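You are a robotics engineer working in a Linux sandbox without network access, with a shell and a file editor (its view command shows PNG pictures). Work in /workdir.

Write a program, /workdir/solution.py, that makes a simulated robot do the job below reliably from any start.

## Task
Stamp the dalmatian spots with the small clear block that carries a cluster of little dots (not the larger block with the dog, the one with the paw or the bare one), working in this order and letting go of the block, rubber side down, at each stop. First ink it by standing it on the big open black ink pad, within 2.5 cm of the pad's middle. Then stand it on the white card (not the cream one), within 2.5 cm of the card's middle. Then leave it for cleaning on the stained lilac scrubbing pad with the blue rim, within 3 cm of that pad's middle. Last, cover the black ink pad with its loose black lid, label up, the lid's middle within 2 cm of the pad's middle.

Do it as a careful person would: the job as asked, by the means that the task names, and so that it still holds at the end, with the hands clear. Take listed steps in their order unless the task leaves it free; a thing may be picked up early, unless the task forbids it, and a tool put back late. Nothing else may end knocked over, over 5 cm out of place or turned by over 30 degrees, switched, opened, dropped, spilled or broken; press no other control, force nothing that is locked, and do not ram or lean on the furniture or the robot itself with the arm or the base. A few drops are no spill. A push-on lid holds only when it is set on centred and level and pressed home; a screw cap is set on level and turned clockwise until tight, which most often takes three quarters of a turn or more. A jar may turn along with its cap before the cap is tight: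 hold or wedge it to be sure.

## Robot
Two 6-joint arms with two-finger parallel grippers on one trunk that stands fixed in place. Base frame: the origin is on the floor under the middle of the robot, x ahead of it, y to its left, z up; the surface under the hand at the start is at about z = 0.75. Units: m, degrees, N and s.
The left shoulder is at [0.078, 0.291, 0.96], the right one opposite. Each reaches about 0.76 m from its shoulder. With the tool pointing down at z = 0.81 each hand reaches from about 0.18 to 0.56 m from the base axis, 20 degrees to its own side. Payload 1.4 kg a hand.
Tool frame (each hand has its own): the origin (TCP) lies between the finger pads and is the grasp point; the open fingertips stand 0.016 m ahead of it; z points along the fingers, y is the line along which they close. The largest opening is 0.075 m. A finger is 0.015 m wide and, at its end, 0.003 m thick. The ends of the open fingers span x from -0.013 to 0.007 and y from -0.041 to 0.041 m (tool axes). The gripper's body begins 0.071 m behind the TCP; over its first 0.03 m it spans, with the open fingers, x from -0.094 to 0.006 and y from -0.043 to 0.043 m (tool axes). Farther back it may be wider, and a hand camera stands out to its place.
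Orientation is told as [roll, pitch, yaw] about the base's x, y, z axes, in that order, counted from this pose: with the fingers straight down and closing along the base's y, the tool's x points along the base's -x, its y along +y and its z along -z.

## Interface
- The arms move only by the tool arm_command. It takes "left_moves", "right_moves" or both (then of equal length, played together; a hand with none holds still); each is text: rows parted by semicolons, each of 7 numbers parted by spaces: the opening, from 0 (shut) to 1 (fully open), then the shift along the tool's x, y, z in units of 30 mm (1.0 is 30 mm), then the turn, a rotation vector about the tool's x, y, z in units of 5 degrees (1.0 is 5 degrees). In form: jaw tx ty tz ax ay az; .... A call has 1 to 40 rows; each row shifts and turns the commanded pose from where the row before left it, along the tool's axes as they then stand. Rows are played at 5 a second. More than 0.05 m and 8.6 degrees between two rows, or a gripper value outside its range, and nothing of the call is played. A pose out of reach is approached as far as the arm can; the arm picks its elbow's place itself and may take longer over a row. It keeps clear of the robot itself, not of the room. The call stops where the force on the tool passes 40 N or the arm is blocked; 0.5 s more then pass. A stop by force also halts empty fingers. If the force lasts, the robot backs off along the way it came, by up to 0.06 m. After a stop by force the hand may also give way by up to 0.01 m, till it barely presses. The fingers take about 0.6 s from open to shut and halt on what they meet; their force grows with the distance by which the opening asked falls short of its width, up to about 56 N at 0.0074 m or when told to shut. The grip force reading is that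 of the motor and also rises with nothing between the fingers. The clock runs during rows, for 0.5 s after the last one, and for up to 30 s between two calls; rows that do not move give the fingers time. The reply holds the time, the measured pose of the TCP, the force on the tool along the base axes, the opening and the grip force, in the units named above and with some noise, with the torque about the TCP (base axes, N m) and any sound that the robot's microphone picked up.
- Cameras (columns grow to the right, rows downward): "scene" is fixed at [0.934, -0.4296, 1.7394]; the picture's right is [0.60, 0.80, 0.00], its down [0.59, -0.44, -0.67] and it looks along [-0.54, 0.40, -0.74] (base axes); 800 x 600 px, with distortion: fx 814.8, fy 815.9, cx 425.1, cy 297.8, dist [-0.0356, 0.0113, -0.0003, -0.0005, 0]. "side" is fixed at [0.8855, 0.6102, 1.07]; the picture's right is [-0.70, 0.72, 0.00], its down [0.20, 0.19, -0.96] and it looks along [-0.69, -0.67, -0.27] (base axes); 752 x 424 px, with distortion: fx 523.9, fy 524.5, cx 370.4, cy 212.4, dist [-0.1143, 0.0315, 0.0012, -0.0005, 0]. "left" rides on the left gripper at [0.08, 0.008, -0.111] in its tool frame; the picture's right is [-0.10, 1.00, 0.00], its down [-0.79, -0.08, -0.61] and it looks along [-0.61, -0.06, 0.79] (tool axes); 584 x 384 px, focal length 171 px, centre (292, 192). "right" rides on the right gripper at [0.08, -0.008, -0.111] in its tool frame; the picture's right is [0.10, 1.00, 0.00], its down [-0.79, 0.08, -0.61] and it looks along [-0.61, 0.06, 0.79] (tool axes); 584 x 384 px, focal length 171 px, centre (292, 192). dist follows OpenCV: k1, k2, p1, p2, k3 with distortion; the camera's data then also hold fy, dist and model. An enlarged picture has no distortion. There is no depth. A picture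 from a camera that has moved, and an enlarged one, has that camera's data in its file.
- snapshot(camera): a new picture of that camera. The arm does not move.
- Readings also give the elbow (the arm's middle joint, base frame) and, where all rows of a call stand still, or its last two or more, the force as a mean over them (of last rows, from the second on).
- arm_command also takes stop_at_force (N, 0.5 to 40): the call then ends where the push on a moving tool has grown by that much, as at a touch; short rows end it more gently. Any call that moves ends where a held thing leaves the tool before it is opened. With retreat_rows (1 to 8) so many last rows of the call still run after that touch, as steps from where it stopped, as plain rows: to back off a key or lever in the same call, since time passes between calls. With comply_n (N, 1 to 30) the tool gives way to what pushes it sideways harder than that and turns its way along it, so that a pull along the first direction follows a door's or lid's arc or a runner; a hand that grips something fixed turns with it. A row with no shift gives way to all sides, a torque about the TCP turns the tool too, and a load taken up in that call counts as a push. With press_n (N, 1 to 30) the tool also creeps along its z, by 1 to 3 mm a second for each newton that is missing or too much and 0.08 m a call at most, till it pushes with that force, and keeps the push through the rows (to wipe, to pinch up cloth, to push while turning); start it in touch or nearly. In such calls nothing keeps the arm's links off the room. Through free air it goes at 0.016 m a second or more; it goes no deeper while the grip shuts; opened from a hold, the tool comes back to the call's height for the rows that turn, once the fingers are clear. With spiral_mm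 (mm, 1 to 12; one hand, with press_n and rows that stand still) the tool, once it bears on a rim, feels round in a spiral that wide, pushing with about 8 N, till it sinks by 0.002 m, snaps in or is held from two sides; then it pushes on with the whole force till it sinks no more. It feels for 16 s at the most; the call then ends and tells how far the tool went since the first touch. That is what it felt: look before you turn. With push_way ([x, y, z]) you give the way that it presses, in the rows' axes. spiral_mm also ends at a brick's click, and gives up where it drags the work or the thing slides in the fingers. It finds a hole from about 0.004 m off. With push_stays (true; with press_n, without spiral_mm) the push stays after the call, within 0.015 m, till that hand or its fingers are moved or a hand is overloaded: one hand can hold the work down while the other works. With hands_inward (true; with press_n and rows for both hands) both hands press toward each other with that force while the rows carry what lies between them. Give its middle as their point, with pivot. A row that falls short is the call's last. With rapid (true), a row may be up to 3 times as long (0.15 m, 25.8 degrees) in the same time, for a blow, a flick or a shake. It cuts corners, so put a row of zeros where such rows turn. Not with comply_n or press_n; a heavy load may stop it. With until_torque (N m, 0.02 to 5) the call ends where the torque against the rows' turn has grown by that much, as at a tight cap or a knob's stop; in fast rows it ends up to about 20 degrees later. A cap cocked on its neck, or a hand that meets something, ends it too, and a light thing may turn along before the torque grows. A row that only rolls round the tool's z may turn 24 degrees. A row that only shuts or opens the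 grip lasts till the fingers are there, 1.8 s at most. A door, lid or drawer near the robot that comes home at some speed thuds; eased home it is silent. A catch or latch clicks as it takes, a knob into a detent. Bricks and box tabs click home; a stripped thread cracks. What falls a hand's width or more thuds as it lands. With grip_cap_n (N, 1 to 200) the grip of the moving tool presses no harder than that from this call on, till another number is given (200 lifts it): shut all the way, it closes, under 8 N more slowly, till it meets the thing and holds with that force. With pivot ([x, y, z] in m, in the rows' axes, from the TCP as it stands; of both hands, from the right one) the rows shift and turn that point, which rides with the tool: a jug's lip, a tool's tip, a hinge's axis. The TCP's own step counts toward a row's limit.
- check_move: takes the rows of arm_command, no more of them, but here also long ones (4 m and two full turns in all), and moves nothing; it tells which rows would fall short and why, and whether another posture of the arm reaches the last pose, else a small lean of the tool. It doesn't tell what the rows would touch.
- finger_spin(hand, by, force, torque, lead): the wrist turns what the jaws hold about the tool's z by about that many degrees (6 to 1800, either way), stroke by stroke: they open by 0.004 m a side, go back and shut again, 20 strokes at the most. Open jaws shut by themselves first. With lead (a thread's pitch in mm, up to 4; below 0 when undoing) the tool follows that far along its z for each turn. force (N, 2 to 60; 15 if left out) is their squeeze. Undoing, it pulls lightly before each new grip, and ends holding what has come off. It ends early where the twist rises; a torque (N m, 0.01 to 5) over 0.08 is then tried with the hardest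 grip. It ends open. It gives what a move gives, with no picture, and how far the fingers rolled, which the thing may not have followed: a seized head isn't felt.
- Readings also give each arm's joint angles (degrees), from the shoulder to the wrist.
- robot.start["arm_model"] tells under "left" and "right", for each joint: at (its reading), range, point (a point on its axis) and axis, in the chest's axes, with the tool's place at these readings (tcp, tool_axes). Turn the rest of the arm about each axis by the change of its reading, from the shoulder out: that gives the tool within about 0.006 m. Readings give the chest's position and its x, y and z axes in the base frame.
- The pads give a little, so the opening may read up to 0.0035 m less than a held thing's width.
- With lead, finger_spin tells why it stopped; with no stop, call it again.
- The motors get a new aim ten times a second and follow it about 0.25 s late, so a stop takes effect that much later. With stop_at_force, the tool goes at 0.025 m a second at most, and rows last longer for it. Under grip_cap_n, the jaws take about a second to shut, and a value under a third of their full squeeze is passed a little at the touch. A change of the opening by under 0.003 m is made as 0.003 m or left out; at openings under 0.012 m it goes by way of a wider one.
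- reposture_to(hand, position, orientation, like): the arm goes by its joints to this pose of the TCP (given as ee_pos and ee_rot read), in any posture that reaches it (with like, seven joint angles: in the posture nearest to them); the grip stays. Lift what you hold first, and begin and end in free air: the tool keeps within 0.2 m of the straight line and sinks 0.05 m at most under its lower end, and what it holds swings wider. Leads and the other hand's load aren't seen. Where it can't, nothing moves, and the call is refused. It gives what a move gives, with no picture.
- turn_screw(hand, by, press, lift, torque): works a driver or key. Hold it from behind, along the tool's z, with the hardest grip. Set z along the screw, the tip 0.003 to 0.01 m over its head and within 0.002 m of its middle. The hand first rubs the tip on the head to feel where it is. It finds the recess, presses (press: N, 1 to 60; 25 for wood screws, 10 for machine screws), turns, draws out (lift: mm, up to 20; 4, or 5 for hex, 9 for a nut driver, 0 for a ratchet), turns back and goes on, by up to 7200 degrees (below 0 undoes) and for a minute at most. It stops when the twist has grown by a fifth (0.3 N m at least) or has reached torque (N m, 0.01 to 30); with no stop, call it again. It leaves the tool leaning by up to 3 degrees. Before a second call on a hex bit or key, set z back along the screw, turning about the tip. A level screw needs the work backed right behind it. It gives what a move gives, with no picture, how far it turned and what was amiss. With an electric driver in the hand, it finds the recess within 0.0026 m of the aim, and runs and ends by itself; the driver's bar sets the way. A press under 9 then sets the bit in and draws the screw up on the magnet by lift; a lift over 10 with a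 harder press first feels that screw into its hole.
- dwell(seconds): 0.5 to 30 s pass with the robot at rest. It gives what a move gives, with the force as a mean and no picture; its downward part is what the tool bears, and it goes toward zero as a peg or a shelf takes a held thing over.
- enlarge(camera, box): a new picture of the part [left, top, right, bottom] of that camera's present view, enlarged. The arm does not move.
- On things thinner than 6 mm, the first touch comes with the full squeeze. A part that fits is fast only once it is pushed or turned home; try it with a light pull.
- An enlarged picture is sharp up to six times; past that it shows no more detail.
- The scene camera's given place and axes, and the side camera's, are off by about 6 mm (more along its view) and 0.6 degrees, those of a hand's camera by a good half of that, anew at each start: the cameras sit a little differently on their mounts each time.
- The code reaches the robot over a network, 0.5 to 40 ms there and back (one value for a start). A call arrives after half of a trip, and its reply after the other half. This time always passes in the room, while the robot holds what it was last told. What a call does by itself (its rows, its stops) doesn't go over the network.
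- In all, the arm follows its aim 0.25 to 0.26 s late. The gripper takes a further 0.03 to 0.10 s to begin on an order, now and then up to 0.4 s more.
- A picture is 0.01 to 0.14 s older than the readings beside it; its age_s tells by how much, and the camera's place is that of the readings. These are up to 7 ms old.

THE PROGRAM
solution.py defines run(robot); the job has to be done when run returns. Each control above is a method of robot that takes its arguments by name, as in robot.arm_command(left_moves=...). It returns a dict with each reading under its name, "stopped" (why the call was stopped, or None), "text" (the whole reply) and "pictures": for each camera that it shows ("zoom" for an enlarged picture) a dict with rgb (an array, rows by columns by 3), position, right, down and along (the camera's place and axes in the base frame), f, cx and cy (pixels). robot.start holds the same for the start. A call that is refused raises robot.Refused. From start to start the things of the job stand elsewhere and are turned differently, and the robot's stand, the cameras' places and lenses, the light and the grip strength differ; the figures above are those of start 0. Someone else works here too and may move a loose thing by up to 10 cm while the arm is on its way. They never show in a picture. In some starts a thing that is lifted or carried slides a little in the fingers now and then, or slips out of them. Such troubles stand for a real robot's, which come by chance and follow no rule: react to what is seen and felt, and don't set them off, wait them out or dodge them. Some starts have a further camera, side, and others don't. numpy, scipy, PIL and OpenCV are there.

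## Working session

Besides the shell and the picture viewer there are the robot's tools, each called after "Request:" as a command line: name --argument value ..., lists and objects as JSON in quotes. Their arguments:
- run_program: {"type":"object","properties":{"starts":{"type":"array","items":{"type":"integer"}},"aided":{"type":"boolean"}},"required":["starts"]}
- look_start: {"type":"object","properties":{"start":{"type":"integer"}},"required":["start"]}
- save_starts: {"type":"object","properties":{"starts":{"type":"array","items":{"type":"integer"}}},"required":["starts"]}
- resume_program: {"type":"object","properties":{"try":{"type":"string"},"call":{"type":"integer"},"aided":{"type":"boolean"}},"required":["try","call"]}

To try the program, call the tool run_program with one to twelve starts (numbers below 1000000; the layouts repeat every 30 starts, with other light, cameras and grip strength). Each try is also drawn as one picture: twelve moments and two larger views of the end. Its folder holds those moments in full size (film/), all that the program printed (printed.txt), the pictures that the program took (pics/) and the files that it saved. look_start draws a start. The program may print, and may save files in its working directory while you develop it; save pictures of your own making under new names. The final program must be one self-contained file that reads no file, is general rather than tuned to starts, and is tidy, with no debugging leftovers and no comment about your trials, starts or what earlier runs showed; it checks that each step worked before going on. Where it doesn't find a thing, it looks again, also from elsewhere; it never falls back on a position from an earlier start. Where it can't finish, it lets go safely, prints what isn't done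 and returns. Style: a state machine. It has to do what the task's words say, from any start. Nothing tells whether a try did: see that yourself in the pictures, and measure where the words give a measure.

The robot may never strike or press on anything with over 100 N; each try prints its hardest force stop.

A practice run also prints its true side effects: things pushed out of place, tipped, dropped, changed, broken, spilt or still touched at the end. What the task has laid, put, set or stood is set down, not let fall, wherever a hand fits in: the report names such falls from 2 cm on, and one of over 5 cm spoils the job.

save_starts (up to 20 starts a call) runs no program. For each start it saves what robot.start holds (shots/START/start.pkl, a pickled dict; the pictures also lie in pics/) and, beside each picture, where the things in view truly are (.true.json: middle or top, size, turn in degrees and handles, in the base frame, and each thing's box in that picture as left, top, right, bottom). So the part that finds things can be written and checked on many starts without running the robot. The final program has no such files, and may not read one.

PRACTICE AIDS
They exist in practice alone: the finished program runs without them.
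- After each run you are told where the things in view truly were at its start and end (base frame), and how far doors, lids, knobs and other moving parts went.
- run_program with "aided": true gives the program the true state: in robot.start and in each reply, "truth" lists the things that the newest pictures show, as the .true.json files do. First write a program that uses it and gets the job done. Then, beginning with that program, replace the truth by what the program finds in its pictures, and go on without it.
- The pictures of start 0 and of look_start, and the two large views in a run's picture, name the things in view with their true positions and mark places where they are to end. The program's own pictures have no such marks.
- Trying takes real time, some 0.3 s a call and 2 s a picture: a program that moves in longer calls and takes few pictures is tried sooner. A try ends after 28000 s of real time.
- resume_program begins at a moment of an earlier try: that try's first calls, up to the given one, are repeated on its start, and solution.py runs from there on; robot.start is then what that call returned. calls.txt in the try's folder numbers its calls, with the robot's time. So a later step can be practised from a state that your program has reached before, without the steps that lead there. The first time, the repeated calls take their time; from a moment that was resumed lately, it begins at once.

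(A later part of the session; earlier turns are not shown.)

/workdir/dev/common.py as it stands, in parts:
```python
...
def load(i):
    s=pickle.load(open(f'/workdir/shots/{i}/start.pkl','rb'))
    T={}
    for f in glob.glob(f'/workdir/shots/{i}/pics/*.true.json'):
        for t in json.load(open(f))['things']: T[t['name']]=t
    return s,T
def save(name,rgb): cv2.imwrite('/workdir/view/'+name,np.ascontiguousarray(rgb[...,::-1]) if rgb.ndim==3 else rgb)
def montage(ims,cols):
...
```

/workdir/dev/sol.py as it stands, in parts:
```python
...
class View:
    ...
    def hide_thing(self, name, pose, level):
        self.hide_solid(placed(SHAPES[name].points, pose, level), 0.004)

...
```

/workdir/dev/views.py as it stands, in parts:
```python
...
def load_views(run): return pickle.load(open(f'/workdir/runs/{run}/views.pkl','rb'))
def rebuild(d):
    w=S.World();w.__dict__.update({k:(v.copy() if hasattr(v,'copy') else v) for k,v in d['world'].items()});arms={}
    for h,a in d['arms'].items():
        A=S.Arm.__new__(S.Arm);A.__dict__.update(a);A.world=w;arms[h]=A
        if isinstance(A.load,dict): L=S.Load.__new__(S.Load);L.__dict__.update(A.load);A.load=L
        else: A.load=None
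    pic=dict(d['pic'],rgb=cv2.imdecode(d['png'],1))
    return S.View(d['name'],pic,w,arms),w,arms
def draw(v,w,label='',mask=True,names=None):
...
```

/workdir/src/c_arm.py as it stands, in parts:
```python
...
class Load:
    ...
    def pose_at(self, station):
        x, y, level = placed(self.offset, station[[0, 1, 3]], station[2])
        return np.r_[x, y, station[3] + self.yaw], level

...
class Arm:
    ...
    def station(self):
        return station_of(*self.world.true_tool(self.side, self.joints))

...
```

Request:
run_program --starts '[1,13,12,4]' --aided true

```text
start 1: the program ran to its end; ended at 188 s after 176 calls; force stops 0; side effects: none; picture: runs/008_start1/film.png
truly, at the start (base frame, m): small acrylic block middle [0.505, -0.048, 0.762], turned -75.0 degrees; black ink pad middle [0.402, 0.035, 0.757], turned -25.0 degrees; white card scrap middle [0.533, 0.11, 0.75], its own corners [[0.491, 0.165, 0.75], [0.491, 0.057, 0.75], [0.575, 0.056, 0.75], [0.575, 0.164, 0.75]], 100% lying open; stamp scrubbing pad middle [0.352, 0.267, 0.757], turned 10.0 degrees; black ink pad lid middle [0.33, -0.291, 0.755], turned -90.0 degrees; bowl stamp middle [0.594, -0.315, 0.756], turned -90.0 degrees; stamp case lid middle [0.619, -0.315, 0.766], turned to -0.0 degrees (shut 0.0, open 178.0); dog stamp middle [0.622, -0.002, 0.769], turned -90.0 degrees; bone stamp middle [0.64, -0.273, 0.756], turned -90.0 degrees; stamp case middle [0.617, -0.315, 0.754], turned -90.0 degrees; large acrylic block middle [0.623, -0.003, 0.758], turned 90.0 degrees; heart stamp middle [0.638, -0.355, 0.756], turned -90.0 degrees; mister pump head middle [0.6, -0.475, 0.861], slid to -0.0 (shut 0.0, open 0.005); stamp cleaner mister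 middle [0.6, -0.475, 0.799], turned -90.0 degrees
truly, at the end (base frame, m): small acrylic block middle [0.351, 0.268, 0.776], turned -5.0 degrees; black ink pad middle [0.402, 0.034, 0.757], turned -25.0 degrees; white card scrap middle [0.533, 0.111, 0.75], its own corners [[0.491, 0.165, 0.75], [0.491, 0.057, 0.75], [0.575, 0.057, 0.75], [0.575, 0.165, 0.75]], 100% lying open; stamp scrubbing pad middle [0.352, 0.267, 0.757], turned 10.0 degrees; black ink pad lid middle [0.399, 0.036, 0.765], turned 155.0 degrees; mister pump head middle [0.6, -0.475, 0.861], slid to -0.0 (shut 0.0, open 0.005); stamping platform lid middle [0.495, 0.54, 0.764], turned to -0.3 degrees (shut 0.0, open 180.0); stamping platform middle [0.499, 0.54, 0.759], turned -90.0 degrees; woof word stamp middle [0.515, 0.535, 0.76], turned 90.0 degrees; bowl stamp middle [0.594, -0.315, 0.756], turned -90.0 degrees; stamp cleaner mister middle [0.6, -0.475, 0.799], turned -90.0 degrees; stamp case lid middle [0.619, -0.315, 0.766], turned to -0.0 degrees (shut 0.0, open 178.0); heat tool switch middle [0.533, -0.601, 0.806], slid to 0.0 (shut 0.0, open 0.014); stamp case middle [0.617, -0.315, 0.754], turned -90.0 degrees; heat tool middle [0.522, -0.6, 0.775], turned -90.0 degrees; heart stamp middle [0.638, -0.355, 0.756], turned -90.0 degrees
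truly, parts that move: stamp case lid turns from 0 (shut) to 178 (open) degrees: -0 at the start, -0 to -0 on the way, -0 at the end; mister pump head slides from 0 (shut) to 5 (open) mm: -0 at the start, -0 to -0 on the way, -0 at the end; stamping platform lid turns from 0 (shut) to 180 (open) degrees: -0.3 at the start, -0.3 to -0.3 on the way, -0.3 at the end; heat tool switch slides from 0 (shut) to 14 (open) mm: 0 at the start, 0 to 0 on the way, 0 at the end

start 13: the program ran to its end; ended at 216 s after 205 calls; force stops 0; side effects: none; picture: runs/008_start13/film.png
truly, at the start (base frame, m): small acrylic block middle [0.551, -0.052, 0.762], turned 15.0 degrees; black ink pad middle [0.468, -0.05, 0.757], turned -93.0 degrees; white card scrap middle [0.583, 0.11, 0.75], its own corners [[0.541, 0.165, 0.75], [0.541, 0.057, 0.75], [0.625, 0.056, 0.75], [0.625, 0.164, 0.75]], 100% lying open; stamp scrubbing pad middle [0.347, 0.29, 0.757], turned -165.0 degrees; black ink pad lid middle [0.227, -0.274, 0.755], turned -90.0 degrees; dog stamp middle [0.672, -0.002, 0.769], turned -90.0 degrees; large acrylic block middle [0.673, -0.003, 0.758], turned 90.0 degrees; bowl stamp middle [0.644, -0.315, 0.756], turned -90.0 degrees; stamping platform lid middle [0.545, 0.54, 0.764], turned to -0.3 degrees (shut 0.0, open 180.0); stamping platform middle [0.549, 0.54, 0.759], turned -90.0 degrees; woof word stamp middle [0.565, 0.535, 0.76], turned 90.0 degrees; stamp case lid middle [0.669, -0.315, 0.766], turned to -0.0 degrees (shut 0.0, open 178.0)
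truly, at the end (base frame, m): small acrylic block middle [0.346, 0.288, 0.776], turned 38.0 degrees; black ink pad middle [0.469, -0.05, 0.757], turned -93.0 degrees; white card scrap middle [0.584, 0.109, 0.75], its own corners [[0.543, 0.164, 0.75], [0.542, 0.056, 0.75], [0.626, 0.054, 0.75], [0.627, 0.162, 0.75]], 100% lying open; stamp scrubbing pad middle [0.349, 0.29, 0.757], turned -165.0 degrees; black ink pad lid middle [0.47, -0.051, 0.762], turned -93.0 degrees; stamping platform lid middle [0.545, 0.54, 0.764], turned to -0.3 degrees (shut 0.0, open 180.0); stamping platform middle [0.549, 0.54, 0.759], turned -90.0 degrees; mister pump head middle [0.65, -0.475, 0.861], slid to -0.0 (shut 0.0, open 0.005); woof word stamp middle [0.565, 0.535, 0.76], turned 90.0 degrees; bowl stamp middle [0.644, -0.315, 0.756], turned -90.0 degrees; stamp cleaner mister middle [0.65, -0.475, 0.799], turned -90.0 degrees; heat tool switch middle [0.583, -0.601, 0.806], slid to 0.0 (shut 0.0, open 0.014); stamp case lid middle [0.669, -0.315, 0.766], turned to -0.0 degrees (shut 0.0, open 178.0); heat tool middle [0.572, -0.6, 0.775], turned -90.0 degrees; stamp case middle [0.667, -0.315, 0.754], turned -90.0 degrees
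truly, parts that move: stamping platform lid turns from 0 (shut) to 180 (open) degrees: -0.3 at the start, -0.3 to -0.3 on the way, -0.3 at the end; stamp case lid turns from 0 (shut) to 178 (open) degrees: -0 at the start, -0 to -0 on the way, -0 at the end; mister pump head slides from 0 (shut) to 5 (open) mm: -0 at the start, -0 to -0 on the way, -0 at the end; heat tool switch slides from 0 (shut) to 14 (open) mm: 0 at the start, 0 to 0 on the way, 0 at the end

start 12: the program ran to its end; ended at 185 s after 185 calls; force stops 0; side effects: none; picture: runs/008_start12/film.png
truly, at the start (base frame, m): small acrylic block middle [0.571, 0.115, 0.762], turned 136.0 degrees; black ink pad middle [0.518, 0.06, 0.757], turned -49.0 degrees; white card scrap middle [0.546, 0.208, 0.75], its own corners [[0.478, 0.217, 0.75], [0.554, 0.14, 0.75], [0.614, 0.199, 0.75], [0.538, 0.276, 0.75]], 100% lying open; stamp scrubbing pad middle [0.288, 0.079, 0.757], turned 66.0 degrees; black ink pad lid middle [0.546, -0.291, 0.755], turned -45.0 degrees; stamping platform lid middle [0.215, 0.484, 0.764], turned to -0.3 degrees (shut 0.0, open 180.0); stamping platform middle [0.218, 0.487, 0.759], turned -45.0 degrees; woof word stamp middle [0.233, 0.495, 0.76], turned 135.0 degrees
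truly, at the end (base frame, m): small acrylic block middle [0.289, 0.079, 0.776], turned 111.0 degrees; black ink pad middle [0.518, 0.06, 0.757], turned -49.0 degrees; white card scrap middle [0.546, 0.208, 0.75], its own corners [[0.479, 0.218, 0.75], [0.554, 0.14, 0.75], [0.614, 0.199, 0.75], [0.539, 0.276, 0.75]], 100% lying open; stamp scrubbing pad middle [0.288, 0.079, 0.757], turned 66.0 degrees; black ink pad lid middle [0.517, 0.061, 0.762], turned -49.0 degrees; stamping platform lid middle [0.215, 0.484, 0.764], turned to -0.3 degrees (shut 0.0, open 180.0); woof word stamp middle [0.233, 0.495, 0.76], turned 135.0 degrees; stamping platform middle [0.218, 0.487, 0.759], turned -45.0 degrees; kraft card offcut middle [0.399, 0.555, 0.75], its own corners [[0.375, 0.588, 0.75], [0.384, 0.518, 0.75], [0.423, 0.523, 0.75], [0.415, 0.592, 0.75]], 100% lying open; red ink pad lid middle [0.552, 0.545, 0.768], turned -28.0 degrees; red ink pad middle [0.552, 0.545, 0.76], turned -28.0 degrees; red card offcut middle [0.406, 0.675, 0.75], its own corners [[0.359, 0.677, 0.75], [0.443, 0.644, 0.75], [0.454, 0.674, 0.75], [0.37, 0.706, 0.75]], 100% lying open; blue ink pad lid middle [0.623, 0.508, 0.768], turned -56.0 degrees; cream card middle [0.042, 0.58, 0.75], its own corners [[-0.022, 0.586, 0.75], [0.058, 0.517, 0.75], [0.106, 0.573, 0.75], [0.027, 0.642, 0.75]], 100% lying open; blue ink pad middle [0.623, 0.508, 0.76], turned -56.0 degrees; brown ink pad lid middle [0.679, 0.413, 0.768], turned -12.0 degrees
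truly, parts that move: stamping platform lid turns from 0 (shut) to 180 (open) degrees: -0.3 at the start, -0.3 to -0.3 on the way, -0.3 at the end; stamp case lid turns from 0 (shut) to 178 (open) degrees: -0 at the start, -0 to -0 on the way, -0 at the end

start 4: the program ran to its end; ended at 162 s after 157 calls; force stops 0; side effects: none; picture: runs/008_start4/film.png
truly, at the start (base frame, m): small acrylic block middle [0.62, -0.031, 0.762], turned 79.0 degrees; black ink pad middle [0.429, -0.143, 0.757], turned 112.0 degrees; white card scrap middle [0.633, 0.11, 0.75], its own corners [[0.591, 0.165, 0.75], [0.591, 0.057, 0.75], [0.675, 0.056, 0.75], [0.675, 0.164, 0.75]], 100% lying open; stamp scrubbing pad middle [0.403, 0.19, 0.757], turned -176.0 degrees; black ink pad lid middle [0.529, -0.227, 0.755], turned -90.0 degrees
truly, at the end (base frame, m): small acrylic block middle [0.407, 0.188, 0.776], turned 161.0 degrees; black ink pad middle [0.439, -0.138, 0.757], turned 112.0 degrees; white card scrap middle [0.634, 0.11, 0.75], its own corners [[0.591, 0.163, 0.75], [0.592, 0.055, 0.75], [0.676, 0.056, 0.75], [0.675, 0.164, 0.75]], 100% lying open; stamp scrubbing pad middle [0.409, 0.188, 0.757], turned -176.0 degrees; black ink pad lid middle [0.44, -0.139, 0.762], turned -68.0 degrees; stamping platform lid middle [0.595, 0.54, 0.764], turned to -0.3 degrees (shut 0.0, open 180.0); stamping platform middle [0.599, 0.54, 0.759], turned -90.0 degrees; woof word stamp middle [0.615, 0.535, 0.76], turned 90.0 degrees; mister pump head middle [0.7, -0.475, 0.861], slid to -0.0 (shut 0.0, open 0.005)
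truly, parts that move: stamping platform lid turns from 0 (shut) to 180 (open) degrees: -0.3 at the start, -0.3 to -0.3 on the way, -0.3 at the end; mister pump head slides from 0 (shut) to 5 (open) mm: -0 at the start, -0 to -0 on the way, -0 at the end; heat tool switch slides from 0 (shut) to 14 (open) mm: 0 at the start, 0 to 0 on the way, 0 at the end; stamp case lid turns from 0 (shut) to 178 (open) degrees: -0 at the start, -0 to -0 on the way, -0 at the end
```

```bash
cd /workdir && cat runs/008_start1/printed.txt; grep -v "view \|patt" runs/008_start1/dev.txt | cut -c1-215 | tail -42; echo; grep "patt" runs/008_start1/dev.txt | cut -c1-50 | tr '\n' ';'
```

```text
[127 143.2]    move right [ 0.2992 -0.05    0.8228] [90. 10.] err [-0.3  0.1 -0.9] [ 0.1 -0.1] lag [-0.03 -0.91 -0.3   0.26 -0.07  0.09] F [0.6, -0.3, -2.3] gap 0.075
[127 143.2] STATE set_down -> verify lid 0.1 0.7 -0.1 | scrub 0.4 -0.8 0.1 | card 1.3 -1.9 -0.2 | block -2.3 -0.4 -1.0
[127 143.2]    TRUTH pad [0.402, 0.034, 0.757] -25.0 0 lid [0.299, -0.042, 0.755] 90.0 0 scrub [0.352, 0.267, 0.757] 10.0 0 card [0.533, 0.111, 0.75] None None block [0.351, 0.268, 0.776] -5.0 0
[128 143.2] STATE verify -> plan lid -0.3 -1.8 -0.2 | scrub 0.7 -0.1 0.1 | card 1.6 -1.3 -0.2 | block -1.9 0.2 -1.0
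[128 143.2] STATE plan -> search lid -0.3 -1.8 -0.2 | scrub 0.7 -0.1 0.1 | card 1.6 -1.3 -0.2 | block -1.9 0.2 -1.0
[130 143.2] STATE search -> plan pad 0.0 -1.0 -0.1 | lid -0.2 -1.9 -0.1 | scrub 0.6 -0.2 0.1 | card 1.5 -1.4 -0.2 | block -2.1 0.1 -1.0
[130 143.2] STATE plan -> approach pad 0.0 -1.0 -0.1 | lid -0.2 -1.9 -0.1 | scrub 0.6 -0.2 0.1 | card 1.5 -1.4 -0.2 | block -2.1 0.1 -1.0
[130 143.2]    PLAN 3 Transfer left tilt 0 pick [ 0.2988 -0.0419  0.7689 -1.5733  0.    ] ('pad', array([0., 0.]), np.float64(0.0))
[131 146.7]    move right [ 0.2981 -0.0498  0.84  ] [90.  9.] err [-0.3 -0.8 -0.3] [-0.  0.] lag [ 0.12 -0.63 -0.56  0.36 -0.32  0.19] F [-0.3, 0.2, -1.8] gap 0.075
[132 150.0]    move right [ 0.3  -0.35  0.97] [25. 20.] err [ 0.4 -0.8  1.7] [-0.   0.3] lag [ 0.15 -0.66 -0.13  0.06  0.11  0.52] F [1.2, 0.3, -2.1] gap 0.075
[133 154.3]    move left [ 0.2988 -0.0419  0.8239] [-90.   0.] err [-1.8  0.4  1. ] [ 0.2 -0.5] lag [-0.04  0.71 -0.42  0.11  0.46 -0.07] F [-4.3, 8.9, -0.4] gap 0.075
[134 154.3] STATE approach -> grasp pad -0.0 -1.1 0.2 | lid -0.3 -1.9 -0.1 | scrub 0.5 -0.3 0.1 | card 1.4 -1.4 -0.2 | block -2.1 0.1 -1.0
[135 156.3]    move left [ 0.2987 -0.0419  0.7861] [-90.   0.] err [-0.7  0.7 -1.7] [-0.  -0.3] lag [-0.02  0.39  0.39 -0.39  0.24  0.17] F [0.9, -1.0, 1.3] gap 0.075
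[137 157.6]    move left [ 0.2986 -0.0419  0.7811] [-90.   0.] err [-0.1  0.3  0.4] [ 0.1 -0.2] lag [ 0.05  0.47  0.47 -0.54 -0.21  0.33] F [0.9, -0.4, 1.5] gap 0.075
[138 158.9]    move left [ 0.2986 -0.0419  0.7689] [-90.   0.] err [-0.4  1.8  0.1] [-0.  -0.5] lag [-0.05  0.42  0.78 -1.17 -0.16  0.18] F [-1.5, 1.8, 1.6] gap 0.075
[139 161.2]    gap left 0.0654 16.7 [ 0.2989 -0.0405  0.7679] F [1.6, -2.5, 2.0]
[139 161.2]    load lid [  3.4  -0.3 -17.9] 0.2
[139 161.2] STATE grasp -> carry pad -0.0 -1.2 0.2 | lid 0.6 -1.9 -0.1 | scrub 0.5 -0.3 0.1 | card 1.4 -1.5 -0.2 | block -2.2 0.0 -1.0
[139 161.2]    TRUTH pad [0.402, 0.034, 0.757] -25.0 0 lid [0.298, -0.042, 0.756] 90.0 0 scrub [0.352, 0.267, 0.757] 10.0 0 card [0.533, 0.111, 0.75] None None block [0.351, 0.268, 0.776] -5.0 0
[140 163.0]    move left [ 0.2989 -0.0405  0.8009] [-90.  -0.] err [-0.9  1.5 -2.1] [-0.2 -0.3] lag [-0.12 -0.89 -0.63  0.33  0.04 -0.22] F [0.1, -0.5, -1.5] gap 0.0654
[141 166.3]    move left [0.3989 0.0342 0.8009] [-25.   0.] err [-1.2 -0.8  2.7] [-0.4  0.4] lag [ 0.26 -0.27 -1.04  0.36 -0.08 -0.27] F [-1.9, 1.0, -1.3] gap 0.0654
[144 166.3] STATE carry -> set_down pad 0.0 -1.2 0.2 | lid -99.3 -76.9 -65.1 | scrub 0.5 -0.3 0.1 | card 1.4 -1.5 -0.2 | block -2.1 0.0 -1.0
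[144 166.3]    TRUTH pad [0.402, 0.034, 0.757] -25.0 0 lid [0.398, 0.033, 0.793] 155.0 1 scrub [0.352, 0.267, 0.757] 10.0 0 card [0.533, 0.111, 0.75] None None block [0.351, 0.268, 0.776] -5.0 0
[145 168.4]    move left [0.399  0.0342 0.7875] [-25.   0.] err [ 0.8 -0.8  0.5] [-0.  0.] lag [ 0.22  0.44 -0.23 -0.68 -0.23 -0.25] F [-4.5, 3.2, 0.3] gap 0.0654
[147 168.4]    load lid [  4.9  -0.6 -17.9] 0.8
[152 171.0]    move left [0.3979 0.0355 0.7815] [-26.   0.] err [-2.3  1.2 -1.5] [ 0.1 -0.4] lag [ 0.28  0.56 -0.11 -0.28 -0.27  0.43] F [0.4, -1.5, 0.7] gap 0.0654
[153 172.1]    corr left [0.3979 0.0355 0.7815] [-26.   0.] err [ 0.   0.8 -1.8] [-0.2  0. ] lag [ 0.19  0.53 -0.41  0.16 -0.24  0.14] F [-1.8, 1.6, 0.3] gap 0.0654
[154 173.4]    move left [0.3979 0.0355 0.7685] [-26.   0.] err [-0.3  0.5  7.8] [-0.1  0.1] lag [ 0.01  1.74  0.04 -1.15  0.11 -0.29] F [1.6, 0.6, 4.8] gap 0.0651
[155 174.6]    corr left [0.3979 0.0355 0.7685] [-26.   0.] err [-0.6  0.2  7.8] [-0.1  0.1] lag [-0.14  1.96 -0.35 -1.19  0.37 -0.43] F [-3.1, 2.6, 4.3] gap 0.0651
[156 175.7]    corr left [0.3979 0.0355 0.7685] [-26.   0.] err [-1.2 -0.5  7.8] [-0.1  0. ] lag [-0.05  1.84 -0.27 -1.41  0.55 -0.41] F [-4.3, 3.2, 5.3] gap 0.0651
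[158 178.8]    gap left 0.075 0.1 [0.3969 0.0348 0.7774] F [3.2, -2.5, 0.4]
[159 180.6]    move left [0.3969 0.0348 0.8313] [-26.   0.] err [-0.6  1.3 -3.3] [-0.1 -0.5] lag [-0.22 -1.01 -0.66  0.53  0.44 -0.34] F [0.0, 0.8, -2.6] gap 0.075
[159 180.6] STATE set_down -> verify pad 0.1 -1.2 0.2 | lid 1.9 -3.8 0.1 | scrub 0.6 -0.3 0.1 | card 1.5 -1.5 -0.2 | block -2.0 0.0 -1.0
[159 180.6]    TRUTH pad [0.402, 0.034, 0.757] -25.0 0 lid [0.399, 0.036, 0.765] 155.0 3 scrub [0.352, 0.267, 0.757] 10.0 0 card [0.533, 0.111, 0.75] None None block [0.351, 0.268, 0.776] -5.0 0
[165 180.6] STATE verify -> plan pad 0.2 -1.2 0.2 | lid 3.4 -3.7 1.0 | scrub 0.7 -0.3 0.2 | card 1.6 -1.5 -0.2 | block -2.0 -0.0 -1.0
[166 182.9]    move left [0.3964 0.0366 0.84  ] [-26.  -0.] err [-0.9  0.3 -0.8] [-0.1 -0.1] lag [-0.13 -0.58 -0.77  0.55  0.29 -0.35] F [1.4, -0.9, -0.1] gap 0.075
[167 185.9]    move left [0.3  0.35 0.97] [-25.  20.] err [-0.1  2.1  1. ] [-0.2 -0.4] lag [-0.08 -0.83  0.87  0.02 -0.69 -0.22] F [1.5, -0.3, 2.3] gap 0.075
[176 185.9]    TRUTH pad [0.402, 0.034, 0.757] -25.0 0 lid [0.399, 0.036, 0.765] 155.0 3 scrub [0.352, 0.267, 0.757] 10.0 0 card [0.533, 0.111, 0.75] None None block [0.351, 0.268, 0.776] -5.0 0
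[176 185.9] STATE plan -> None pad 0.5 -1.3 0.2 | lid 2.4 -6.1 -3.0 | scrub 1.1 -0.5 0.1 | card 1.8 -1.5 -0.2 | block -0.5 -0.1 -1.0
[176 185.9] END pad 0.5 -1.3 0.2 | lid 2.4 -6.1 -3.0 | scrub 1.1 -0.5 0.1 | card 1.8 -1.5 -0.2 | block -0.5 -0.1 -1.0
[176 185.9] mounts {'left': array([-0.0017, -0.0005,  0.0044, -0.0031,  0.0041,  0.001 ]), 'right': array([-0.0038,  0.0022,  0.0016,  0.0007, -0.0036,  0.0006])}
[176 185.9] arms {'left': array([ 0.0108, -0.0268,  0.0215,  0.0533, -0.0513, -0.0234,  0.019 ,  0.0046, -0.0064, -0.0003, -0.0004, -0.0003, -0.0062, -0.0074, -0.0014]), 'right': array([-0.0016, -0.0147,  0.006 , -0

[ 18  10.4]    patt 11 scene block  False 2 0.34 ;[ 19  10.4]    patt 12 scene block  False 2 0.36 ;[ 20  10.4]    patt 13 scene block  False 2 0.36 ;[ 21  10.4]    patt 14 scene block  False 2 0.53 ;[ 22  10.4]    patt 15 scene block  True 0 0.9 pad;[ 25  23.1]    patt 18 right block  True 0 0.92 pa;[ 28  25.1]    patt 21 right block  True 0 0.88 pa;[ 39  38.4]    patt 24 right block held False 2 0.;[ 47  47.0]    patt 28 right block  True 2 0.92 pa;[ 53  55.8]    patt 32 left block  True 2 0.93 pad;[ 56  58.4]    patt 35 left block  True 2 0.91 pad;[ 68  73.7]    patt 38 left block held False 2 0.6;[ 76  81.5]    patt 42 left block  True 0 0.91 pad;[ 80  83.2]    patt 46 left block  True 0 0.93 pad;[ 83  85.3]    patt 49 left block  True 0 0.95 pad;[ 93  98.5]    patt 52 left block held False 2 0.0;[101 107.0]    patt 56 left block  True 0 0.86 pad;[122 135.8]    patt 66 right lid held True 0 0.93 ;[147 168.4]    patt 76 left lid held True 0 0.94 p;[161 180.6]    patt 83 left lid  True 0 0.93 pad 0;[169 185.9]    patt 90 left block  True 0 0.88 pad;[172 185.9]    patt 94 left lid  True 0 0.93 pad 0;
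```

```bash
cd /workdir && cat runs/008_start4/printed.txt; grep -v "view \|patt" runs/008_start4/dev.txt | cut -c1-200 | sed -n '8,52p'
```

```text
[ 22  10.3] STATE plan -> approach pad 6.1 -4.4 -0.0 | lid 7.0 -5.2 -0.1 | scrub 6.0 -1.6 -0.1 | card 7.1 -2.4 -0.3 | block 7.3 -4.8 1.0
[ 22  10.3]    PLAN 0 Transfer right tilt 45 pick [ 0.6189 -0.0343  0.7699  6.1087  0.7854] ('pad', array([0., 0.]), np.float64(1.8325957145940461))
[ 23  24.0]    move right [ 0.6189 -0.0343  0.8249] [350.  45.] err [ 1.5 -0.1  2.2] [ 0.3 -0.1] lag [ 0.36  0.77 -0.1   0.2  -0.72  0.53] F [-5.9, -3.5, 0.6] gap 0.067
[ 25  24.0] STATE approach -> grasp pad 5.9 -4.7 0.0 | lid 6.8 -5.5 -0.1 | scrub 5.8 -2.0 -0.1 | card 6.9 -2.8 -0.3 | block 4.0 -3.9 -1.0
[ 26  25.9]    move right [ 0.6157 -0.0331  0.7949] [348.  45.] err [-0.2 -2.  -2. ] [ 0.2 -0.3] lag [ 0.36  0.6   0.24 -0.32 -0.56  0.52] F [-4.8, -4.3, 1.9] gap 0.067
[ 30  27.6]    move right [ 0.6187 -0.0339  0.7899] [348.  45.] err [-0.7 -0.   1. ] [-0.1  0.1] lag [ 0.22  0.94 -0.84  0.11 -0.11  0.36] F [0.0, -0.1, 0.9] gap 0.067
[ 31  28.9]    move right [ 0.6187 -0.0339  0.7699] [348.  45.] err [1.3 2.2 3.5] [0.  0.4] lag [ 0.    0.74  0.15 -0.38  0.22  0.24] F [-1.7, -1.2, 1.1] gap 0.067
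[ 32  30.1]    corr right [ 0.6187 -0.0339  0.7699] [348.  45.] err [-0.4 -0.9 -2.1] [-0. -0.] lag [ 0.01  0.74 -0.4   0.07  0.17  0.24] F [-1.8, -1.2, 0.3] gap 0.067
[ 33  31.2]    corr right [ 0.6187 -0.0339  0.7699] [348.  45.] err [-0.8  0.2 -1.9] [-0.  -0.1] lag [-0.06  0.56 -0.3  -0.03  0.18  0.15] F [-6.1, -4.6, 1.1] gap 0.067
[ 34  32.3]    corr right [ 0.6187 -0.0339  0.7699] [348.  45.] err [0.1 0.2 0. ] [-0.1  0. ] lag [-0.06 -0.3  -0.3   0.02  0.21  0.06] F [5.2, 3.1, -0.9] gap 0.067
[ 35  35.0]    gap right 0.0418 26.3 [ 0.6187 -0.0338  0.77  ] F [5.9, 3.7, 0.6]
[ 35  35.0]    load block [  8.4  -0.  -20. ] 0.1
[ 35  35.0] STATE grasp -> carry pad 5.7 -4.7 0.0 | lid 6.7 -5.5 -0.1 | scrub 5.6 -2.0 -0.1 | card 6.7 -2.8 -0.3 | block 7.0 -5.6 0.0
[ 35  35.0]    TRUTH pad [0.429, -0.143, 0.757] 112.0 0 lid [0.529, -0.227, 0.755] -90.0 0 scrub [0.403, 0.19, 0.757] -176.0 0 card [0.633, 0.11, 0.75] None None block [0.62, -0.03, 0.762] 78.0 0
[ 36  37.3]    move right [ 0.6187 -0.0338  0.803 ] [-12.  45.] err [-2.4 -1.5 -3.8] [ 0.  -0.6] lag [-0.02 -0.78 -0.73  0.1   0.08  0.05] F [5.8, 3.4, -2.1] gap 0.0415
[ 37  40.6]    move right [ 0.428  -0.1527  0.803 ] [37. 45.] err [-4.1 -0.9 -2.7] [ 0.1 -0.6] lag [-0.31 -0.7   0.01 -0.52  0.47 -0.13] F [3.4, 1.2, -1.9] gap 0.0415
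[ 38  40.6] STATE carry -> set_down pad 5.8 -4.6 0.0 | lid 6.8 -5.5 -0.1 | scrub 5.7 -1.9 -0.1 | card 6.8 -2.7 -0.4 | block 203.0 108.4 -50.0
[ 38  40.6]    TRUTH pad [0.429, -0.143, 0.757] 112.0 0 lid [0.529, -0.227, 0.755] -90.0 0 scrub [0.403, 0.19, 0.757] -176.0 0 card [0.633, 0.11, 0.75] None None block [0.424, -0.144, 0.787] 128.0 4
[ 39  42.0]    move right [ 0.4281 -0.1527  0.7988] [37. 45.] err [-2.4 -1.6 -3.1] [-0.  -0.5] lag [-0.07  0.38 -0.52 -0.46  0.26  0.22] F [-2.6, -0.4, -2.0] gap 0.0415
[ 42  43.3]    move right [ 0.4282 -0.1527  0.7928] [37. 45.] err [-1.4 -0.2 -2.8] [ 0.2 -0.4] lag [ 0.06  0.22 -0.46 -0.53 -0.21  0.35] F [-1.9, -1.2, 1.1] gap 0.0415
[ 43  44.6]    move right [ 0.4282 -0.1527  0.7798] [37. 45.] err [7.4 3.3 7.9] [-0.   1.8] lag [ 0.01  1.16  0.79  0.46 -0.33  0.16] F [-1.9, 0.0, 4.9] gap 0.0415
[ 44  45.8]    corr right [ 0.4282 -0.1527  0.7798] [37. 45.] err [7.1 3.2 7.4] [0.1 2.2] lag [-0.02  1.5   0.76  2.16 -0.47 -0.23] F [-0.5, -0.3, 6.1] gap 0.0415
[ 45  46.9]    corr right [ 0.4282 -0.1527  0.7798] [37. 45.] err [8.1 3.3 7.2] [0.1 2.5] lag [-0.02  1.67  0.75  1.75 -0.65 -0.24] F [-1.3, -1.4, 5.3] gap 0.0415
[ 47  50.1]    gap right 0.0667 0.1 [ 0.4369 -0.1485  0.7875] F [-1.2, -0.3, -0.8]
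[ 48  51.9]    move right [ 0.4369 -0.1485  0.842 ] [37. 48.] err [ 1.2 -0.2 -1.7] [ 0.1 -0.1] lag [-0.06 -1.15 -0.2   0.53  0.18  0.4 ] F [-0.1, 1.3, -2.7] gap 0.0667
[ 48  51.9] STATE set_down -> verify pad -6.0 -9.6 0.0 | lid 6.8 -5.4 -0.1 | scrub 5.8 -1.8 -0.1 | card 6.9 -2.6 -0.4 | block 4.1 -3.3 0.1
[ 48  51.9]    TRUTH pad [0.441, -0.138, 0.757] 112.0 0 lid [0.529, -0.227, 0.755] -90.0 0 scrub [0.403, 0.19, 0.757] -176.0 0 card [0.633, 0.11, 0.75] None None block [0.439, -0.141, 0.777] 127.0 0
[ 53  51.9] STATE verify -> plan pad 6.4 -4.6 0.4 | lid 6.8 -5.4 -0.1 | scrub 5.7 -1.7 -0.1 | card 6.9 -2.7 -0.3 | block 5.4 -4.0 -2.0
[ 53  51.9] STATE plan -> approach pad 6.4 -4.6 0.4 | lid 6.8 -5.4 -0.1 | scrub 5.7 -1.7 -0.1 | card 6.9 -2.7 -0.3 | block 5.4 -4.0 -2.0
[ 53  51.9]    PLAN 1 Transfer left tilt 35 pick [ 0.4402 -0.1389  0.7859 -0.9599  0.6109] ('card', array([0., 0.]), np.float64(1.3089969389957472))
[ 54  56.4]    move right [ 0.3  -0.35  0.97] [25. 20.] err [-1.2  3.   2.5] [-0.3  0.5] lag [-0.92  0.32 -0.79  0.47 -0.02 -1.03] F [-2.2, 1.6, -2.5] gap 0.0667
[ 55  61.3]    move left [ 0.4402 -0.1389  0.8409] [-55.  35.] err [-0.9  1.1  1.4] [ 0.1 -0.2] lag [-0.18  1.06 -0.91  0.35  0.29 -0.3 ] F [-2.9, 4.1, 1.7] gap 0.067
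[ 57  61.3] STATE approach -> grasp pad 5.9 -3.4 0.1 | lid 6.1 -4.4 -0.2 | scrub 5.8 -0.5 -0.2 | card 6.8 -1.9 -0.4 | block 5.5 -2.2 -1.0
[ 58  64.0]    move left [ 0.4401 -0.1372  0.8109] [-54.  35.] err [ 0.2  1.1 -1.1] [-0.2  0. ] lag [-0.24  0.72  0.04 -0.04 -0.11 -0.52] F [0.9, -0.1, 0.7] gap 0.067
[ 61  65.9]    move left [ 0.4405 -0.1368  0.8059] [-58.  35.] err [-0.2 -0.9  2.6] [-0.1  0.2] lag [ 0.19  0.92 -0.31 -0.06 -0.35  0.2 ] F [-1.2, -0.5, 1.3] gap 0.067
[ 62  67.4]    move left [ 0.4405 -0.1368  0.7859] [-58.  35.] err [-0.2  0.3 -0.5] [-0.1  0.1] lag [ 0.18  0.72  0.18 -0.14 -0.33  0.1 ] F [-0.8, 0.6, 1.6] gap 0.067
[ 63  69.8]    gap left 0.048 29.0 [ 0.4409 -0.1365  0.7845] F [-2.7, 3.4, 2.0]
[ 63  69.8]    load block [  7.5  -0.5 -19.7] 0.0
[ 63  69.8] STATE grasp -> carry pad 5.9 -3.4 0.1 | lid 6.1 -4.4 -0.2 | scrub 5.8 -0.4 -0.2 | card 6.8 -1.8 -0.4 | block 7.5 -2.1 -4.0
[ 63  69.8]    TRUTH pad [0.441, -0.138, 0.757] 112.0 0 lid [0.529, -0.227, 0.755] -90.0 0 scrub [0.403, 0.19, 0.757] -176.0 0 card [0.633, 0.11, 0.75] None None block [0.437, -0.141, 0.776] 126.0 0
[ 64  71.3]    move left [ 0.4409 -0.1365  0.8027] [-58.  35.] err [-1.4  1.9 -5.4] [ 0.1 -0.8] lag [ 0.02 -1.21 -0.36  0.08 -0.    0.25] F [5.8, -6.4, -3.6] gap 0.048
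[ 65  72.4]    corr left [ 0.4409 -0.1365  0.8027] [-58.  35.] err [ 0.7  1.  -0.6] [ 0.  -0.1] lag [-0.1  -1.19 -0.35 -0.2  -0.    0.13] F [3.2, -3.6, -3.1] gap 0.048
[ 66  76.7]    move left [0.6326 0.1107 0.8027] [-15.  35.] err [ 0.8 -1.8 -1.1] [-0.2 -0.7] lag [ 0.35 -0.64  1.97 -1.21  0.04 -0.3 ] F [-5.4, 2.9, 0.4] gap 0.048
[ 67  76.7] STATE carry -> set_down pad 6.9 -3.5 0.2 | lid 6.2 -4.4 -0.1 | scrub 5.7 -0.6 -0.1 | card 6.7 -1.7 -0.4 | block -188.5 -248.3 -46.0
[ 67  76.7]    TRUTH pad [0.44, -0.138, 0.757] 112.0 0 lid [0.529, -0.227, 0.755] -90.0 0 scrub [0.403, 0.19, 0.757] -176.0 0 card [0.633, 0.11, 0.75] None None block [0.633, 0.105, 0.797] 168.0 1
```

```bash
cd /workdir && for s in 13 12 4; do echo == $s; grep -v "view \|patt" runs/008_start$s/dev.txt | awk '/load lid/{f=1} f' | grep -v "STATE plan\|PLAN\|mounts\|arms" | cut -c1-175 | head -$([ $s = 12 ] && echo 0 || echo 17); done; echo; grep "view .* pad \(False\|None\|True\)" runs/008_start1/dev.txt | cut -c1-42 | tr '\n' ';'; echo; grep -v "view \|patt" runs/008_start13/dev.txt | awk '/Drag/{f=1} f' | head -12 | cut -c1-200
```

```text
== 13
[162 184.6]    load lid [  3.4  -1.4 -17.7] 0.0
[162 184.6] STATE grasp -> carry pad 2.6 -1.7 0.3 | lid 1.5 -5.1 0.2 | scrub 1.9 -0.6 0.5 | card 1.2 -2.3 -0.0 | block 0.3 1.6 0.1
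[162 184.6]    TRUTH pad [0.468, -0.05, 0.757] -93.0 0 lid [0.251, -0.271, 0.756] -91.0 0 scrub [0.349, 0.29, 0.757] -165.0 0 card [0.584, 0.109, 0.75] None None block [0.346,
[163 186.3]    move right [ 0.251  -0.2795  0.8007] [89. 10.] err [1.2 0.  0.9] [-0.3  0. ] lag [ 0.09 -0.61 -0.17  0.16  0.04  0.07] F [-0.3, -1.0, -3.4] gap 0.0651
[164 190.7]    move right [ 0.4704 -0.0551  0.8007] [87. 10.] err [-0.   0.3 -0.7] [0.3 0.2] lag [ 0.18  0.68 -0.61  0.31 -0.42  0.54] F [-3.0, -1.9, -0.1] gap 0.0651
[168 190.7] STATE carry -> set_down pad 2.6 -1.1 0.3 | lid -217.4 -226.1 1.3 | scrub 1.7 0.3 0.4 | card 1.7 -0.7 -0.0 | block 0.0 2.5 0.1
[168 190.7]    TRUTH pad [0.468, -0.05, 0.757] -93.0 0 lid [0.47, -0.05, 0.788] -92.0 1 scrub [0.349, 0.29, 0.757] -165.0 0 card [0.584, 0.109, 0.75] None None block [0.346, 0
[169 192.9]    move right [ 0.4705 -0.0545  0.7873] [87. 10.] err [-1.4  0.5 -0. ] [0.1 0. ] lag [ 0.04  0.89 -0.02 -0.16 -0.34  0.27] F [0.5, -0.5, 1.4] gap 0.0651
[171 192.9]    load lid [  5.8   0.1 -17.7] 0.6
[176 195.2]    move right [ 0.4704 -0.0568  0.7813] [87. 10.] err [-2.4 -0.6 -2.6] [-0.1 -0.4] lag [-0.27  0.63 -0.1  -0.15 -0.1  -0.03] F [-0.4, -1.2, 0.4] gap 0.0651
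[177 196.3]    corr right [ 0.4704 -0.0568  0.7813] [87. 10.] err [-2.1 -1.  -2.6] [-0.1 -0.2] lag [-0.27  0.62 -0.62  0.46  0.08 -0.15] F [-1.7, -1.0, 0.6] gap 0.0651
[178 197.4]    corr right [ 0.4704 -0.0568  0.7813] [87. 10.] err [-0.4 -1.2 -0.7] [-0.2 -0.1] lag [-0.13  0.5  -0.45  0.19 -0.01 -0.24] F [-2.5, -1.0, -0.2] gap 0.0651
[179 198.6]    corr right [ 0.4704 -0.0568  0.7813] [87. 10.] err [1.7 1.9 0.6] [0.2 0.2] lag [-0.02 -0.47  0.   -0.11 -0.02 -0.14] F [2.5, 0.8, -0.9] gap 0.0651
[180 199.7]    corr right [ 0.4704 -0.0568  0.7813] [87. 10.] err [ 0.6  1.3 -1. ] [0.2 0.1] lag [-0.13 -0.49 -0.21  0.38  0.05 -0.1 ] F [3.7, 2.9, -0.6] gap 0.0651
[181 200.8]    corr right [ 0.4704 -0.0568  0.7813] [87. 10.] err [-0.4 -0.9 -0.1] [ 0.  -0.2] lag [-0.06 -0.57 -0.05 -0.01  0.06 -0.01] F [1.0, 0.1, -0.1] gap 0.0651
[182 202.4]    move right [ 0.4704 -0.0568  0.7683] [87. 10.] err [0.7 0.5 5.9] [0.1 0. ] lag [-0.06  1.11  1.02 -1.33  0.09  0.13] F [0.5, 0.3, 4.0] gap 0.0651
[184 205.4]    gap right 0.0749 0.0 [ 0.4711 -0.0562  0.775 ] F [1.0, -0.1, 0.3]
== 12
== 4
[119 135.1]    load lid [  3.   -0.7 -17.7] -0.2
[119 135.1] STATE grasp -> carry pad 5.6 -3.9 0.1 | lid 5.2 -4.4 -0.1 | scrub 5.7 -0.2 -0.3 | card 3.0 -1.0 0.4 | block 1.0 1.5 -1.2
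[119 135.1]    TRUTH pad [0.44, -0.138, 0.757] 112.0 0 lid [0.53, -0.227, 0.756] -90.0 0 scrub [0.409, 0.188, 0.757] -176.0 0 card [0.634, 0.11, 0.75] None None block [0.407, 
[120 136.8]    move right [ 0.5359 -0.2284  0.8007] [-90.  -0.] err [-1.1  0.4 -0.9] [0. 0.] lag [-0.14 -0.64 -0.66  0.45  0.14 -0.21] F [-6.4, -2.0, -1.5] gap 0.0654
[121 139.2]    move right [ 0.4444 -0.1391  0.8007] [-68.   0.] err [-1.6  2.8 -2.9] [ 0.1 -0. ] lag [-0.18 -1.09  0.56 -0.37  0.18 -0.56] F [1.6, 0.8, -2.1] gap 0.0651
[124 139.2] STATE carry -> set_down pad 5.8 -3.6 0.1 | lid 96.2 -94.3 -22.1 | scrub 6.1 -0.4 -0.3 | card 6.4 -1.7 0.0 | block 1.6 1.2 -1.2
[124 139.2]    TRUTH pad [0.44, -0.138, 0.757] 112.0 0 lid [0.439, -0.137, 0.781] -68.0 0 scrub [0.409, 0.188, 0.757] -176.0 0 card [0.634, 0.11, 0.75] None None block [0.407,
[125 140.9]    move right [ 0.4447 -0.1388  0.7873] [-68.   0.] err [-1.7  1.3 -1.7] [ 0. -0.] lag [-0.39  0.33  0.59 -0.66  0.19 -0.51] F [-0.5, 0.5, 0.8] gap 0.0651
[127 140.9]    load lid [  1.9   0.5 -17.7] -0.1
[132 142.9]    move right [ 0.4448 -0.14    0.7813] [-68.   0.] err [-1.   1.5 -2. ] [-0.2 -0.1] lag [-0.39  0.26  0.37 -0.24  0.08 -0.63] F [2.8, 1.9, 1.2] gap 0.0651
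[133 144.0]    corr right [ 0.4448 -0.14    0.7813] [-68.   0.] err [-2.   0.1 -1.5] [-0.3 -0.1] lag [-0.32 -0.44  0.23  0.01  0.01 -0.72] F [1.2, 1.7, -0.8] gap 0.0651
[134 145.2]    corr right [ 0.4448 -0.14    0.7813] [-68.   0.] err [-0.4 -0.1 -1. ] [-0.1 -0.1] lag [-0.28 -0.67 -0.01 -0.38 -0.06 -0.45] F [-0.7, 0.5, -0.8] gap 0.0651
[135 146.7]    move right [ 0.4448 -0.14    0.7683] [-68.   0.] err [-0.2  0.  10.6] [-0.1 -0.1] lag [-0.21  1.83  1.03 -2.23 -0.2  -0.48] F [1.1, 0.0, 7.5] gap 0.0651
[136 147.8]    corr right [ 0.4448 -0.14    0.7683] [-68.   0.] err [-0.7  0.3 10.5] [ 0.  -0.1] lag [-0.24  2.    1.23 -1.13 -0.3  -0.48] F [0.9, 1.4, 7.6] gap 0.0651
[137 148.9]    corr right [ 0.4448 -0.14    0.7683] [-68.   0.] err [-0.5 -0.2 10.5] [-0.1 -0.2] lag [-0.15  1.94  1.35 -1.2  -0.49 -0.46] F [2.4, 0.7, 7.5] gap 0.0651
[139 151.8]    gap right 0.075 0.1 [ 0.4442 -0.1399  0.7794] F [-1.6, 0.8, 0.5]
[140 153.5]    move right [ 0.4442 -0.1399  0.8338] [-68.  -0.] err [-0.9  0.2 -2.4] [0.1 0. ] lag [-0.09 -1.21 -0.06 -0.   -0.01  0.02] F [0.0, 0.1, -3.1] gap 0.075

[ 35  35.8]    view 22 right pad True pad ;[ 40  38.4]    view 25 right pad True pad ;[ 48  47.0]    view 29 right pad True pad ;[114 128.1]    view 60 right pad None pad ;[115 128.1]    view 61 scene pad None pad ;[116 128.1]    view 62 left pad False pad ;[117 128.1]    view 63 side pad False pad ;[142 166.3]    view 72 left pad None pad -;[143 166.3]    view 73 scene pad None pad ;[144 166.3]    view 74 right pad True pad ;[148 168.4]    view 77 left pad None pad -;[149 168.4]    view 78 scene pad None pad ;[150 168.4]    view 79 right pad None pad ;[151 168.4]    view 80 side pad False pad ;[162 180.6]    view 84 left pad None pad 0;[163 180.6]    view 85 scene pad None pad ;[164 180.6]    view 86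 right pad None pad ;[165 180.6]    view 87 side pad None pad 0;[173 185.9]    view 95 left pad None pad 0;[174 185.9]    view 96 scene pad None pad ;[175 185.9]    view 97 right pad None pad ;[176 185.9]    view 98 side pad None pad 0;
[ 37  11.0]    PLAN 0 Drag right tilt 45 pick [ 0.661  -0.0186  0.7699  6.6846  0.7854] (array([-0.06,  0.03]),)
[ 38  48.4]    move right [ 0.661  -0.0186  0.8249] [383.  45.] err [-0.5  2.4  1.1] [0.1 0.1] lag [ 0.05  0.54  0.09  0.05 -0.45  0.16] F [7.1, 2.7, 0.8] gap 0.0203
[ 44  48.4] STATE approach -> drag pad 1.0 -1.5 0.3 | lid -1.7 -4.6 0.8 | scrub 0.2 -0.1 0.0 | card 0.6 -0.7 -0.3 | block 118.1 36.2 52.0
[ 45  53.1]    move right [ 0.6612 -0.0189  0.7934] [382.  45.] err [-0.5 -0.4 -3. ] [ 0.1 -0.5] lag [ 0.09 -0.02  1.37 -1.1  -0.41  0.26] F [-1.1, -1.2, 1.6] gap 0.0203
[ 46  54.6]    move right [ 0.6612 -0.0189  0.7774] [382.  45.] err [4.1 2.4 7.9] [-0.1  1.3] lag [ 0.07  0.97  0.91  0.16 -0.36  0.09] F [5.8, 3.2, 1.3] gap 0.0203
[ 49  61.2]    move right [0.6    0.0073 0.8324] [22. 44.] err [ 0.2  0.  -3.7] [ 0.  -0.4] lag [ 0.1  -1.34  0.21  0.02  0.02  0.17] F [2.5, 0.9, -2.1] gap 0.0203
[ 57  61.2] STATE drag -> plan pad 1.5 -1.7 0.3 | lid -1.0 -4.8 0.8 | scrub 0.6 -0.3 0.0 | card 1.0 -0.9 -0.3
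[ 57  61.2]    TRUTH pad [0.468, -0.05, 0.757] -93.0 0 lid [0.227, -0.274, 0.755] -90.0 0 scrub [0.347, 0.29, 0.757] -165.0 0 card [0.583, 0.11, 0.75] None None block [0.551, -0.052, 0.762] 15.0 0
[ 57  61.2] STATE plan -> search pad 1.5 -1.7 0.3 | lid -1.0 -4.8 0.8 | scrub 0.6 -0.3 0.0 | card 1.0 -0.9 -0.3
[ 61  61.2] STATE search -> plan pad 1.7 -1.9 0.4 | lid -0.3 -4.3 0.3 | scrub 0.8 -0.4 0.1 | card 1.3 -1.2 -0.3 | block -0.1 -3.4 1.0
[ 61  61.2] STATE plan -> approach pad 1.7 -1.9 0.4 | lid -0.3 -4.3 0.3 | scrub 0.8 -0.4 0.1 | card 1.3 -1.2 -0.3 | block -0.1 -3.4 1.0
[ 61  61.2]    PLAN 0 Transfer right tilt 20 pick [ 0.5458 -0.0568  0.772   0.2793  0.3491] ('pad', array([0., 0.]), np.float64(2.356194490192345))
```

```bash
cd /workdir && grep "patt" runs/008_start13/dev.txt | cut -c1-52 | head -32 | tr '\n' ';'; echo; grep -v "view \|patt" runs/008_start13/dev.txt | awk '/PLAN 3 Drag/{f=1} f' | head -10 | cut -c1-220; cd dev; python - <<'E'
from views import *
ims=[]
V=load_views('008_start13')
import re
k=[int(l.split('patt')[1].split()[0]) for l in open('/workdir/runs/008_start13/dev.txt') if 'patt' in l and 'True' in l][0]
v,w,_=rebuild(V[k]);ims.append(draw(v,w,str(k),False,[]))
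v,w,_=rebuild(V[11]);ims.append(draw(v,w,'11',False,[]))
V=load_views('008_start1')
for k in (60,62,63,80):
    v,w,a=rebuild(V[k])
    for A in a.values():
        if A.load: v.hide_thing('lid',*A.load.pose_at(A.station()))
    ims.append(draw(v,w,str(k),True,['pad']))
save('m0.png',montage([cv2.resize(im,(584,int(584*im.shape[0]/im.shape[1])),interpolation=cv2.INTER_AREA) for im in ims],3))
E
```

```text
[ 18  11.0]    patt 11 scene block  False 2 0.58 ;[ 19  11.0]    patt 12 scene block  False 2 0.15 ;[ 20  11.0]    patt 13 scene block  False 2 0.4 ;[ 21  11.0]    patt 14 scene block  False 2 0.37 ;[ 22  11.0]    patt 15 scene block  False 2 0.32 ;[ 23  11.0]    patt 16 scene block  False 2 0.37 ;[ 24  11.0]    patt 17 scene block  False 2 0.67 ;[ 25  11.0]    patt 18 scene block  False 2 0.17 ;[ 26  11.0]    patt 19 scene block  False 2 0.53 ;[ 28  11.0]    patt 21 left block  False 2 0.45 ;[ 29  11.0]    patt 22 left block  False 2 0.26 ;[ 30  11.0]    patt 23 left block  False 2 0.38 ;[ 31  11.0]    patt 24 left block  False 2 0.15 ;[ 32  11.0]    patt 25 left block  False 2 0.1 ;[ 33  11.0]    patt 26 left block  False 2 0.26 ;[ 34  11.0]    patt 27 left block  False 2 0.16 ;[ 35  11.0]    patt 28 left block  False 2 0.29 ;[ 36  11.0]    patt 29 left block  True 2 0.8 pad 0.;[ 40  48.4]    patt 33 right block  False 2 0.26 ;[ 42  48.4]    patt 36 scene block  False 2 0.08 ;[ 44  48.4]    patt 39 left block  True 2 0.76 pad 1;[ 51  61.2]    patt 42 right block  False 2 0.2 ;[ 53  61.2]    patt 45 scene block  False 2 0.4 ;[ 55  61.2]    patt 48 left block  False 2 0.49 ;[ 57  61.2]    patt 51 side block  False 2 0.3 ;[ 61  61.2]    patt 55 right block  True 0 0.94 pad ;[ 64  67.4]    patt 58 right block  True 0 0.91 pad ;[ 67  69.3]    patt 61 right block  True 0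 0.87 pad ;[ 78  82.2]    patt 64 right block held False 2 0.0 ;[ 86  90.7]    patt 68 right block  True 2 0.92 pad ;[ 91  99.3]    patt 72 left block  True 2 0.92 pad 2;[ 94 102.2]    patt 75 left block  True 2 0.92 pad 2;
[146 157.4]    PLAN 3 Drag right tilt -10 pick [ 0.2263 -0.278   0.7678 -0.2579 -0.1745] (array([0.045, 0.   ]),)
[147 161.2]    move left [0.3  0.35 0.97] [-25.  20.] err [-1.3 -2.5  1.3] [-0.2  0.4] lag [ 0.68  0.13 -0.81  0.47  0.2   0.24] F [-0.2, -0.6, -2.5] gap 0.0668
[148 163.9]    move right [ 0.2263 -0.278   0.8228] [-15. -10.] err [-1.3 -0.4 -0.7] [ 0.  -0.3] lag [-0.08  0.46  0.25 -0.3   0.26  0.33] F [-0.5, 0.5, 1.6] gap 0.0374
[149 163.9] STATE approach -> drag pad 1.7 -2.0 0.3 | lid -0.6 -3.9 0.1 | scrub 1.2 -0.8 0.4 | card 0.2 -2.5 0.0 | block -0.5 1.4 0.1
[150 165.8]    move right [ 0.2262 -0.2778  0.7835] [-15. -10.] err [-2.6 -0.4 -1.2] [ 0.2 -0.3] lag [ 0.15  0.49  0.06 -0.22  0.37  0.4 ] F [0.3, -0.5, 2.1] gap 0.0374
[151 167.4]    move right [ 0.2262 -0.2778  0.7675] [-15. -10.] err [-1.8 -0.4  8.7] [ 0.1 -1. ] lag [ 0.28  1.92  1.19 -3.6   0.28  0.61] F [0.6, -1.6, 14.0] gap 0.0374
[154 173.0]    move right [ 0.252  -0.2772  0.8225] [-14. -16.] err [0.7 0.4 0.7] [0.1 0.1] lag [-0.28 -0.6  -0.24  0.19  0.37 -0.32] F [0.2, 0.4, -2.5] gap 0.0374
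[155 173.0] STATE drag -> plan pad 2.5 -1.8 0.3 | lid 0.4 -5.0 0.3 | scrub 1.9 -0.6 0.5 | card 1.2 -2.1 -0.1 | block 0.3 1.6 0.1
[155 173.0]    TRUTH pad [0.468, -0.05, 0.757] -93.0 0 lid [0.252, -0.271, 0.755] -91.0 0 scrub [0.349, 0.29, 0.757] -165.0 0 card [0.584, 0.109, 0.75] None None block [0.346, 0.288, 0.776] 38.0 0
[155 173.0] STATE plan -> approach pad 2.5 -1.8 0.3 | lid 0.4 -5.0 0.3 | scrub 1.9 -0.6 0.5 | card 1.2 -2.1 -0.1 | block 0.3 1.6 0.1
```

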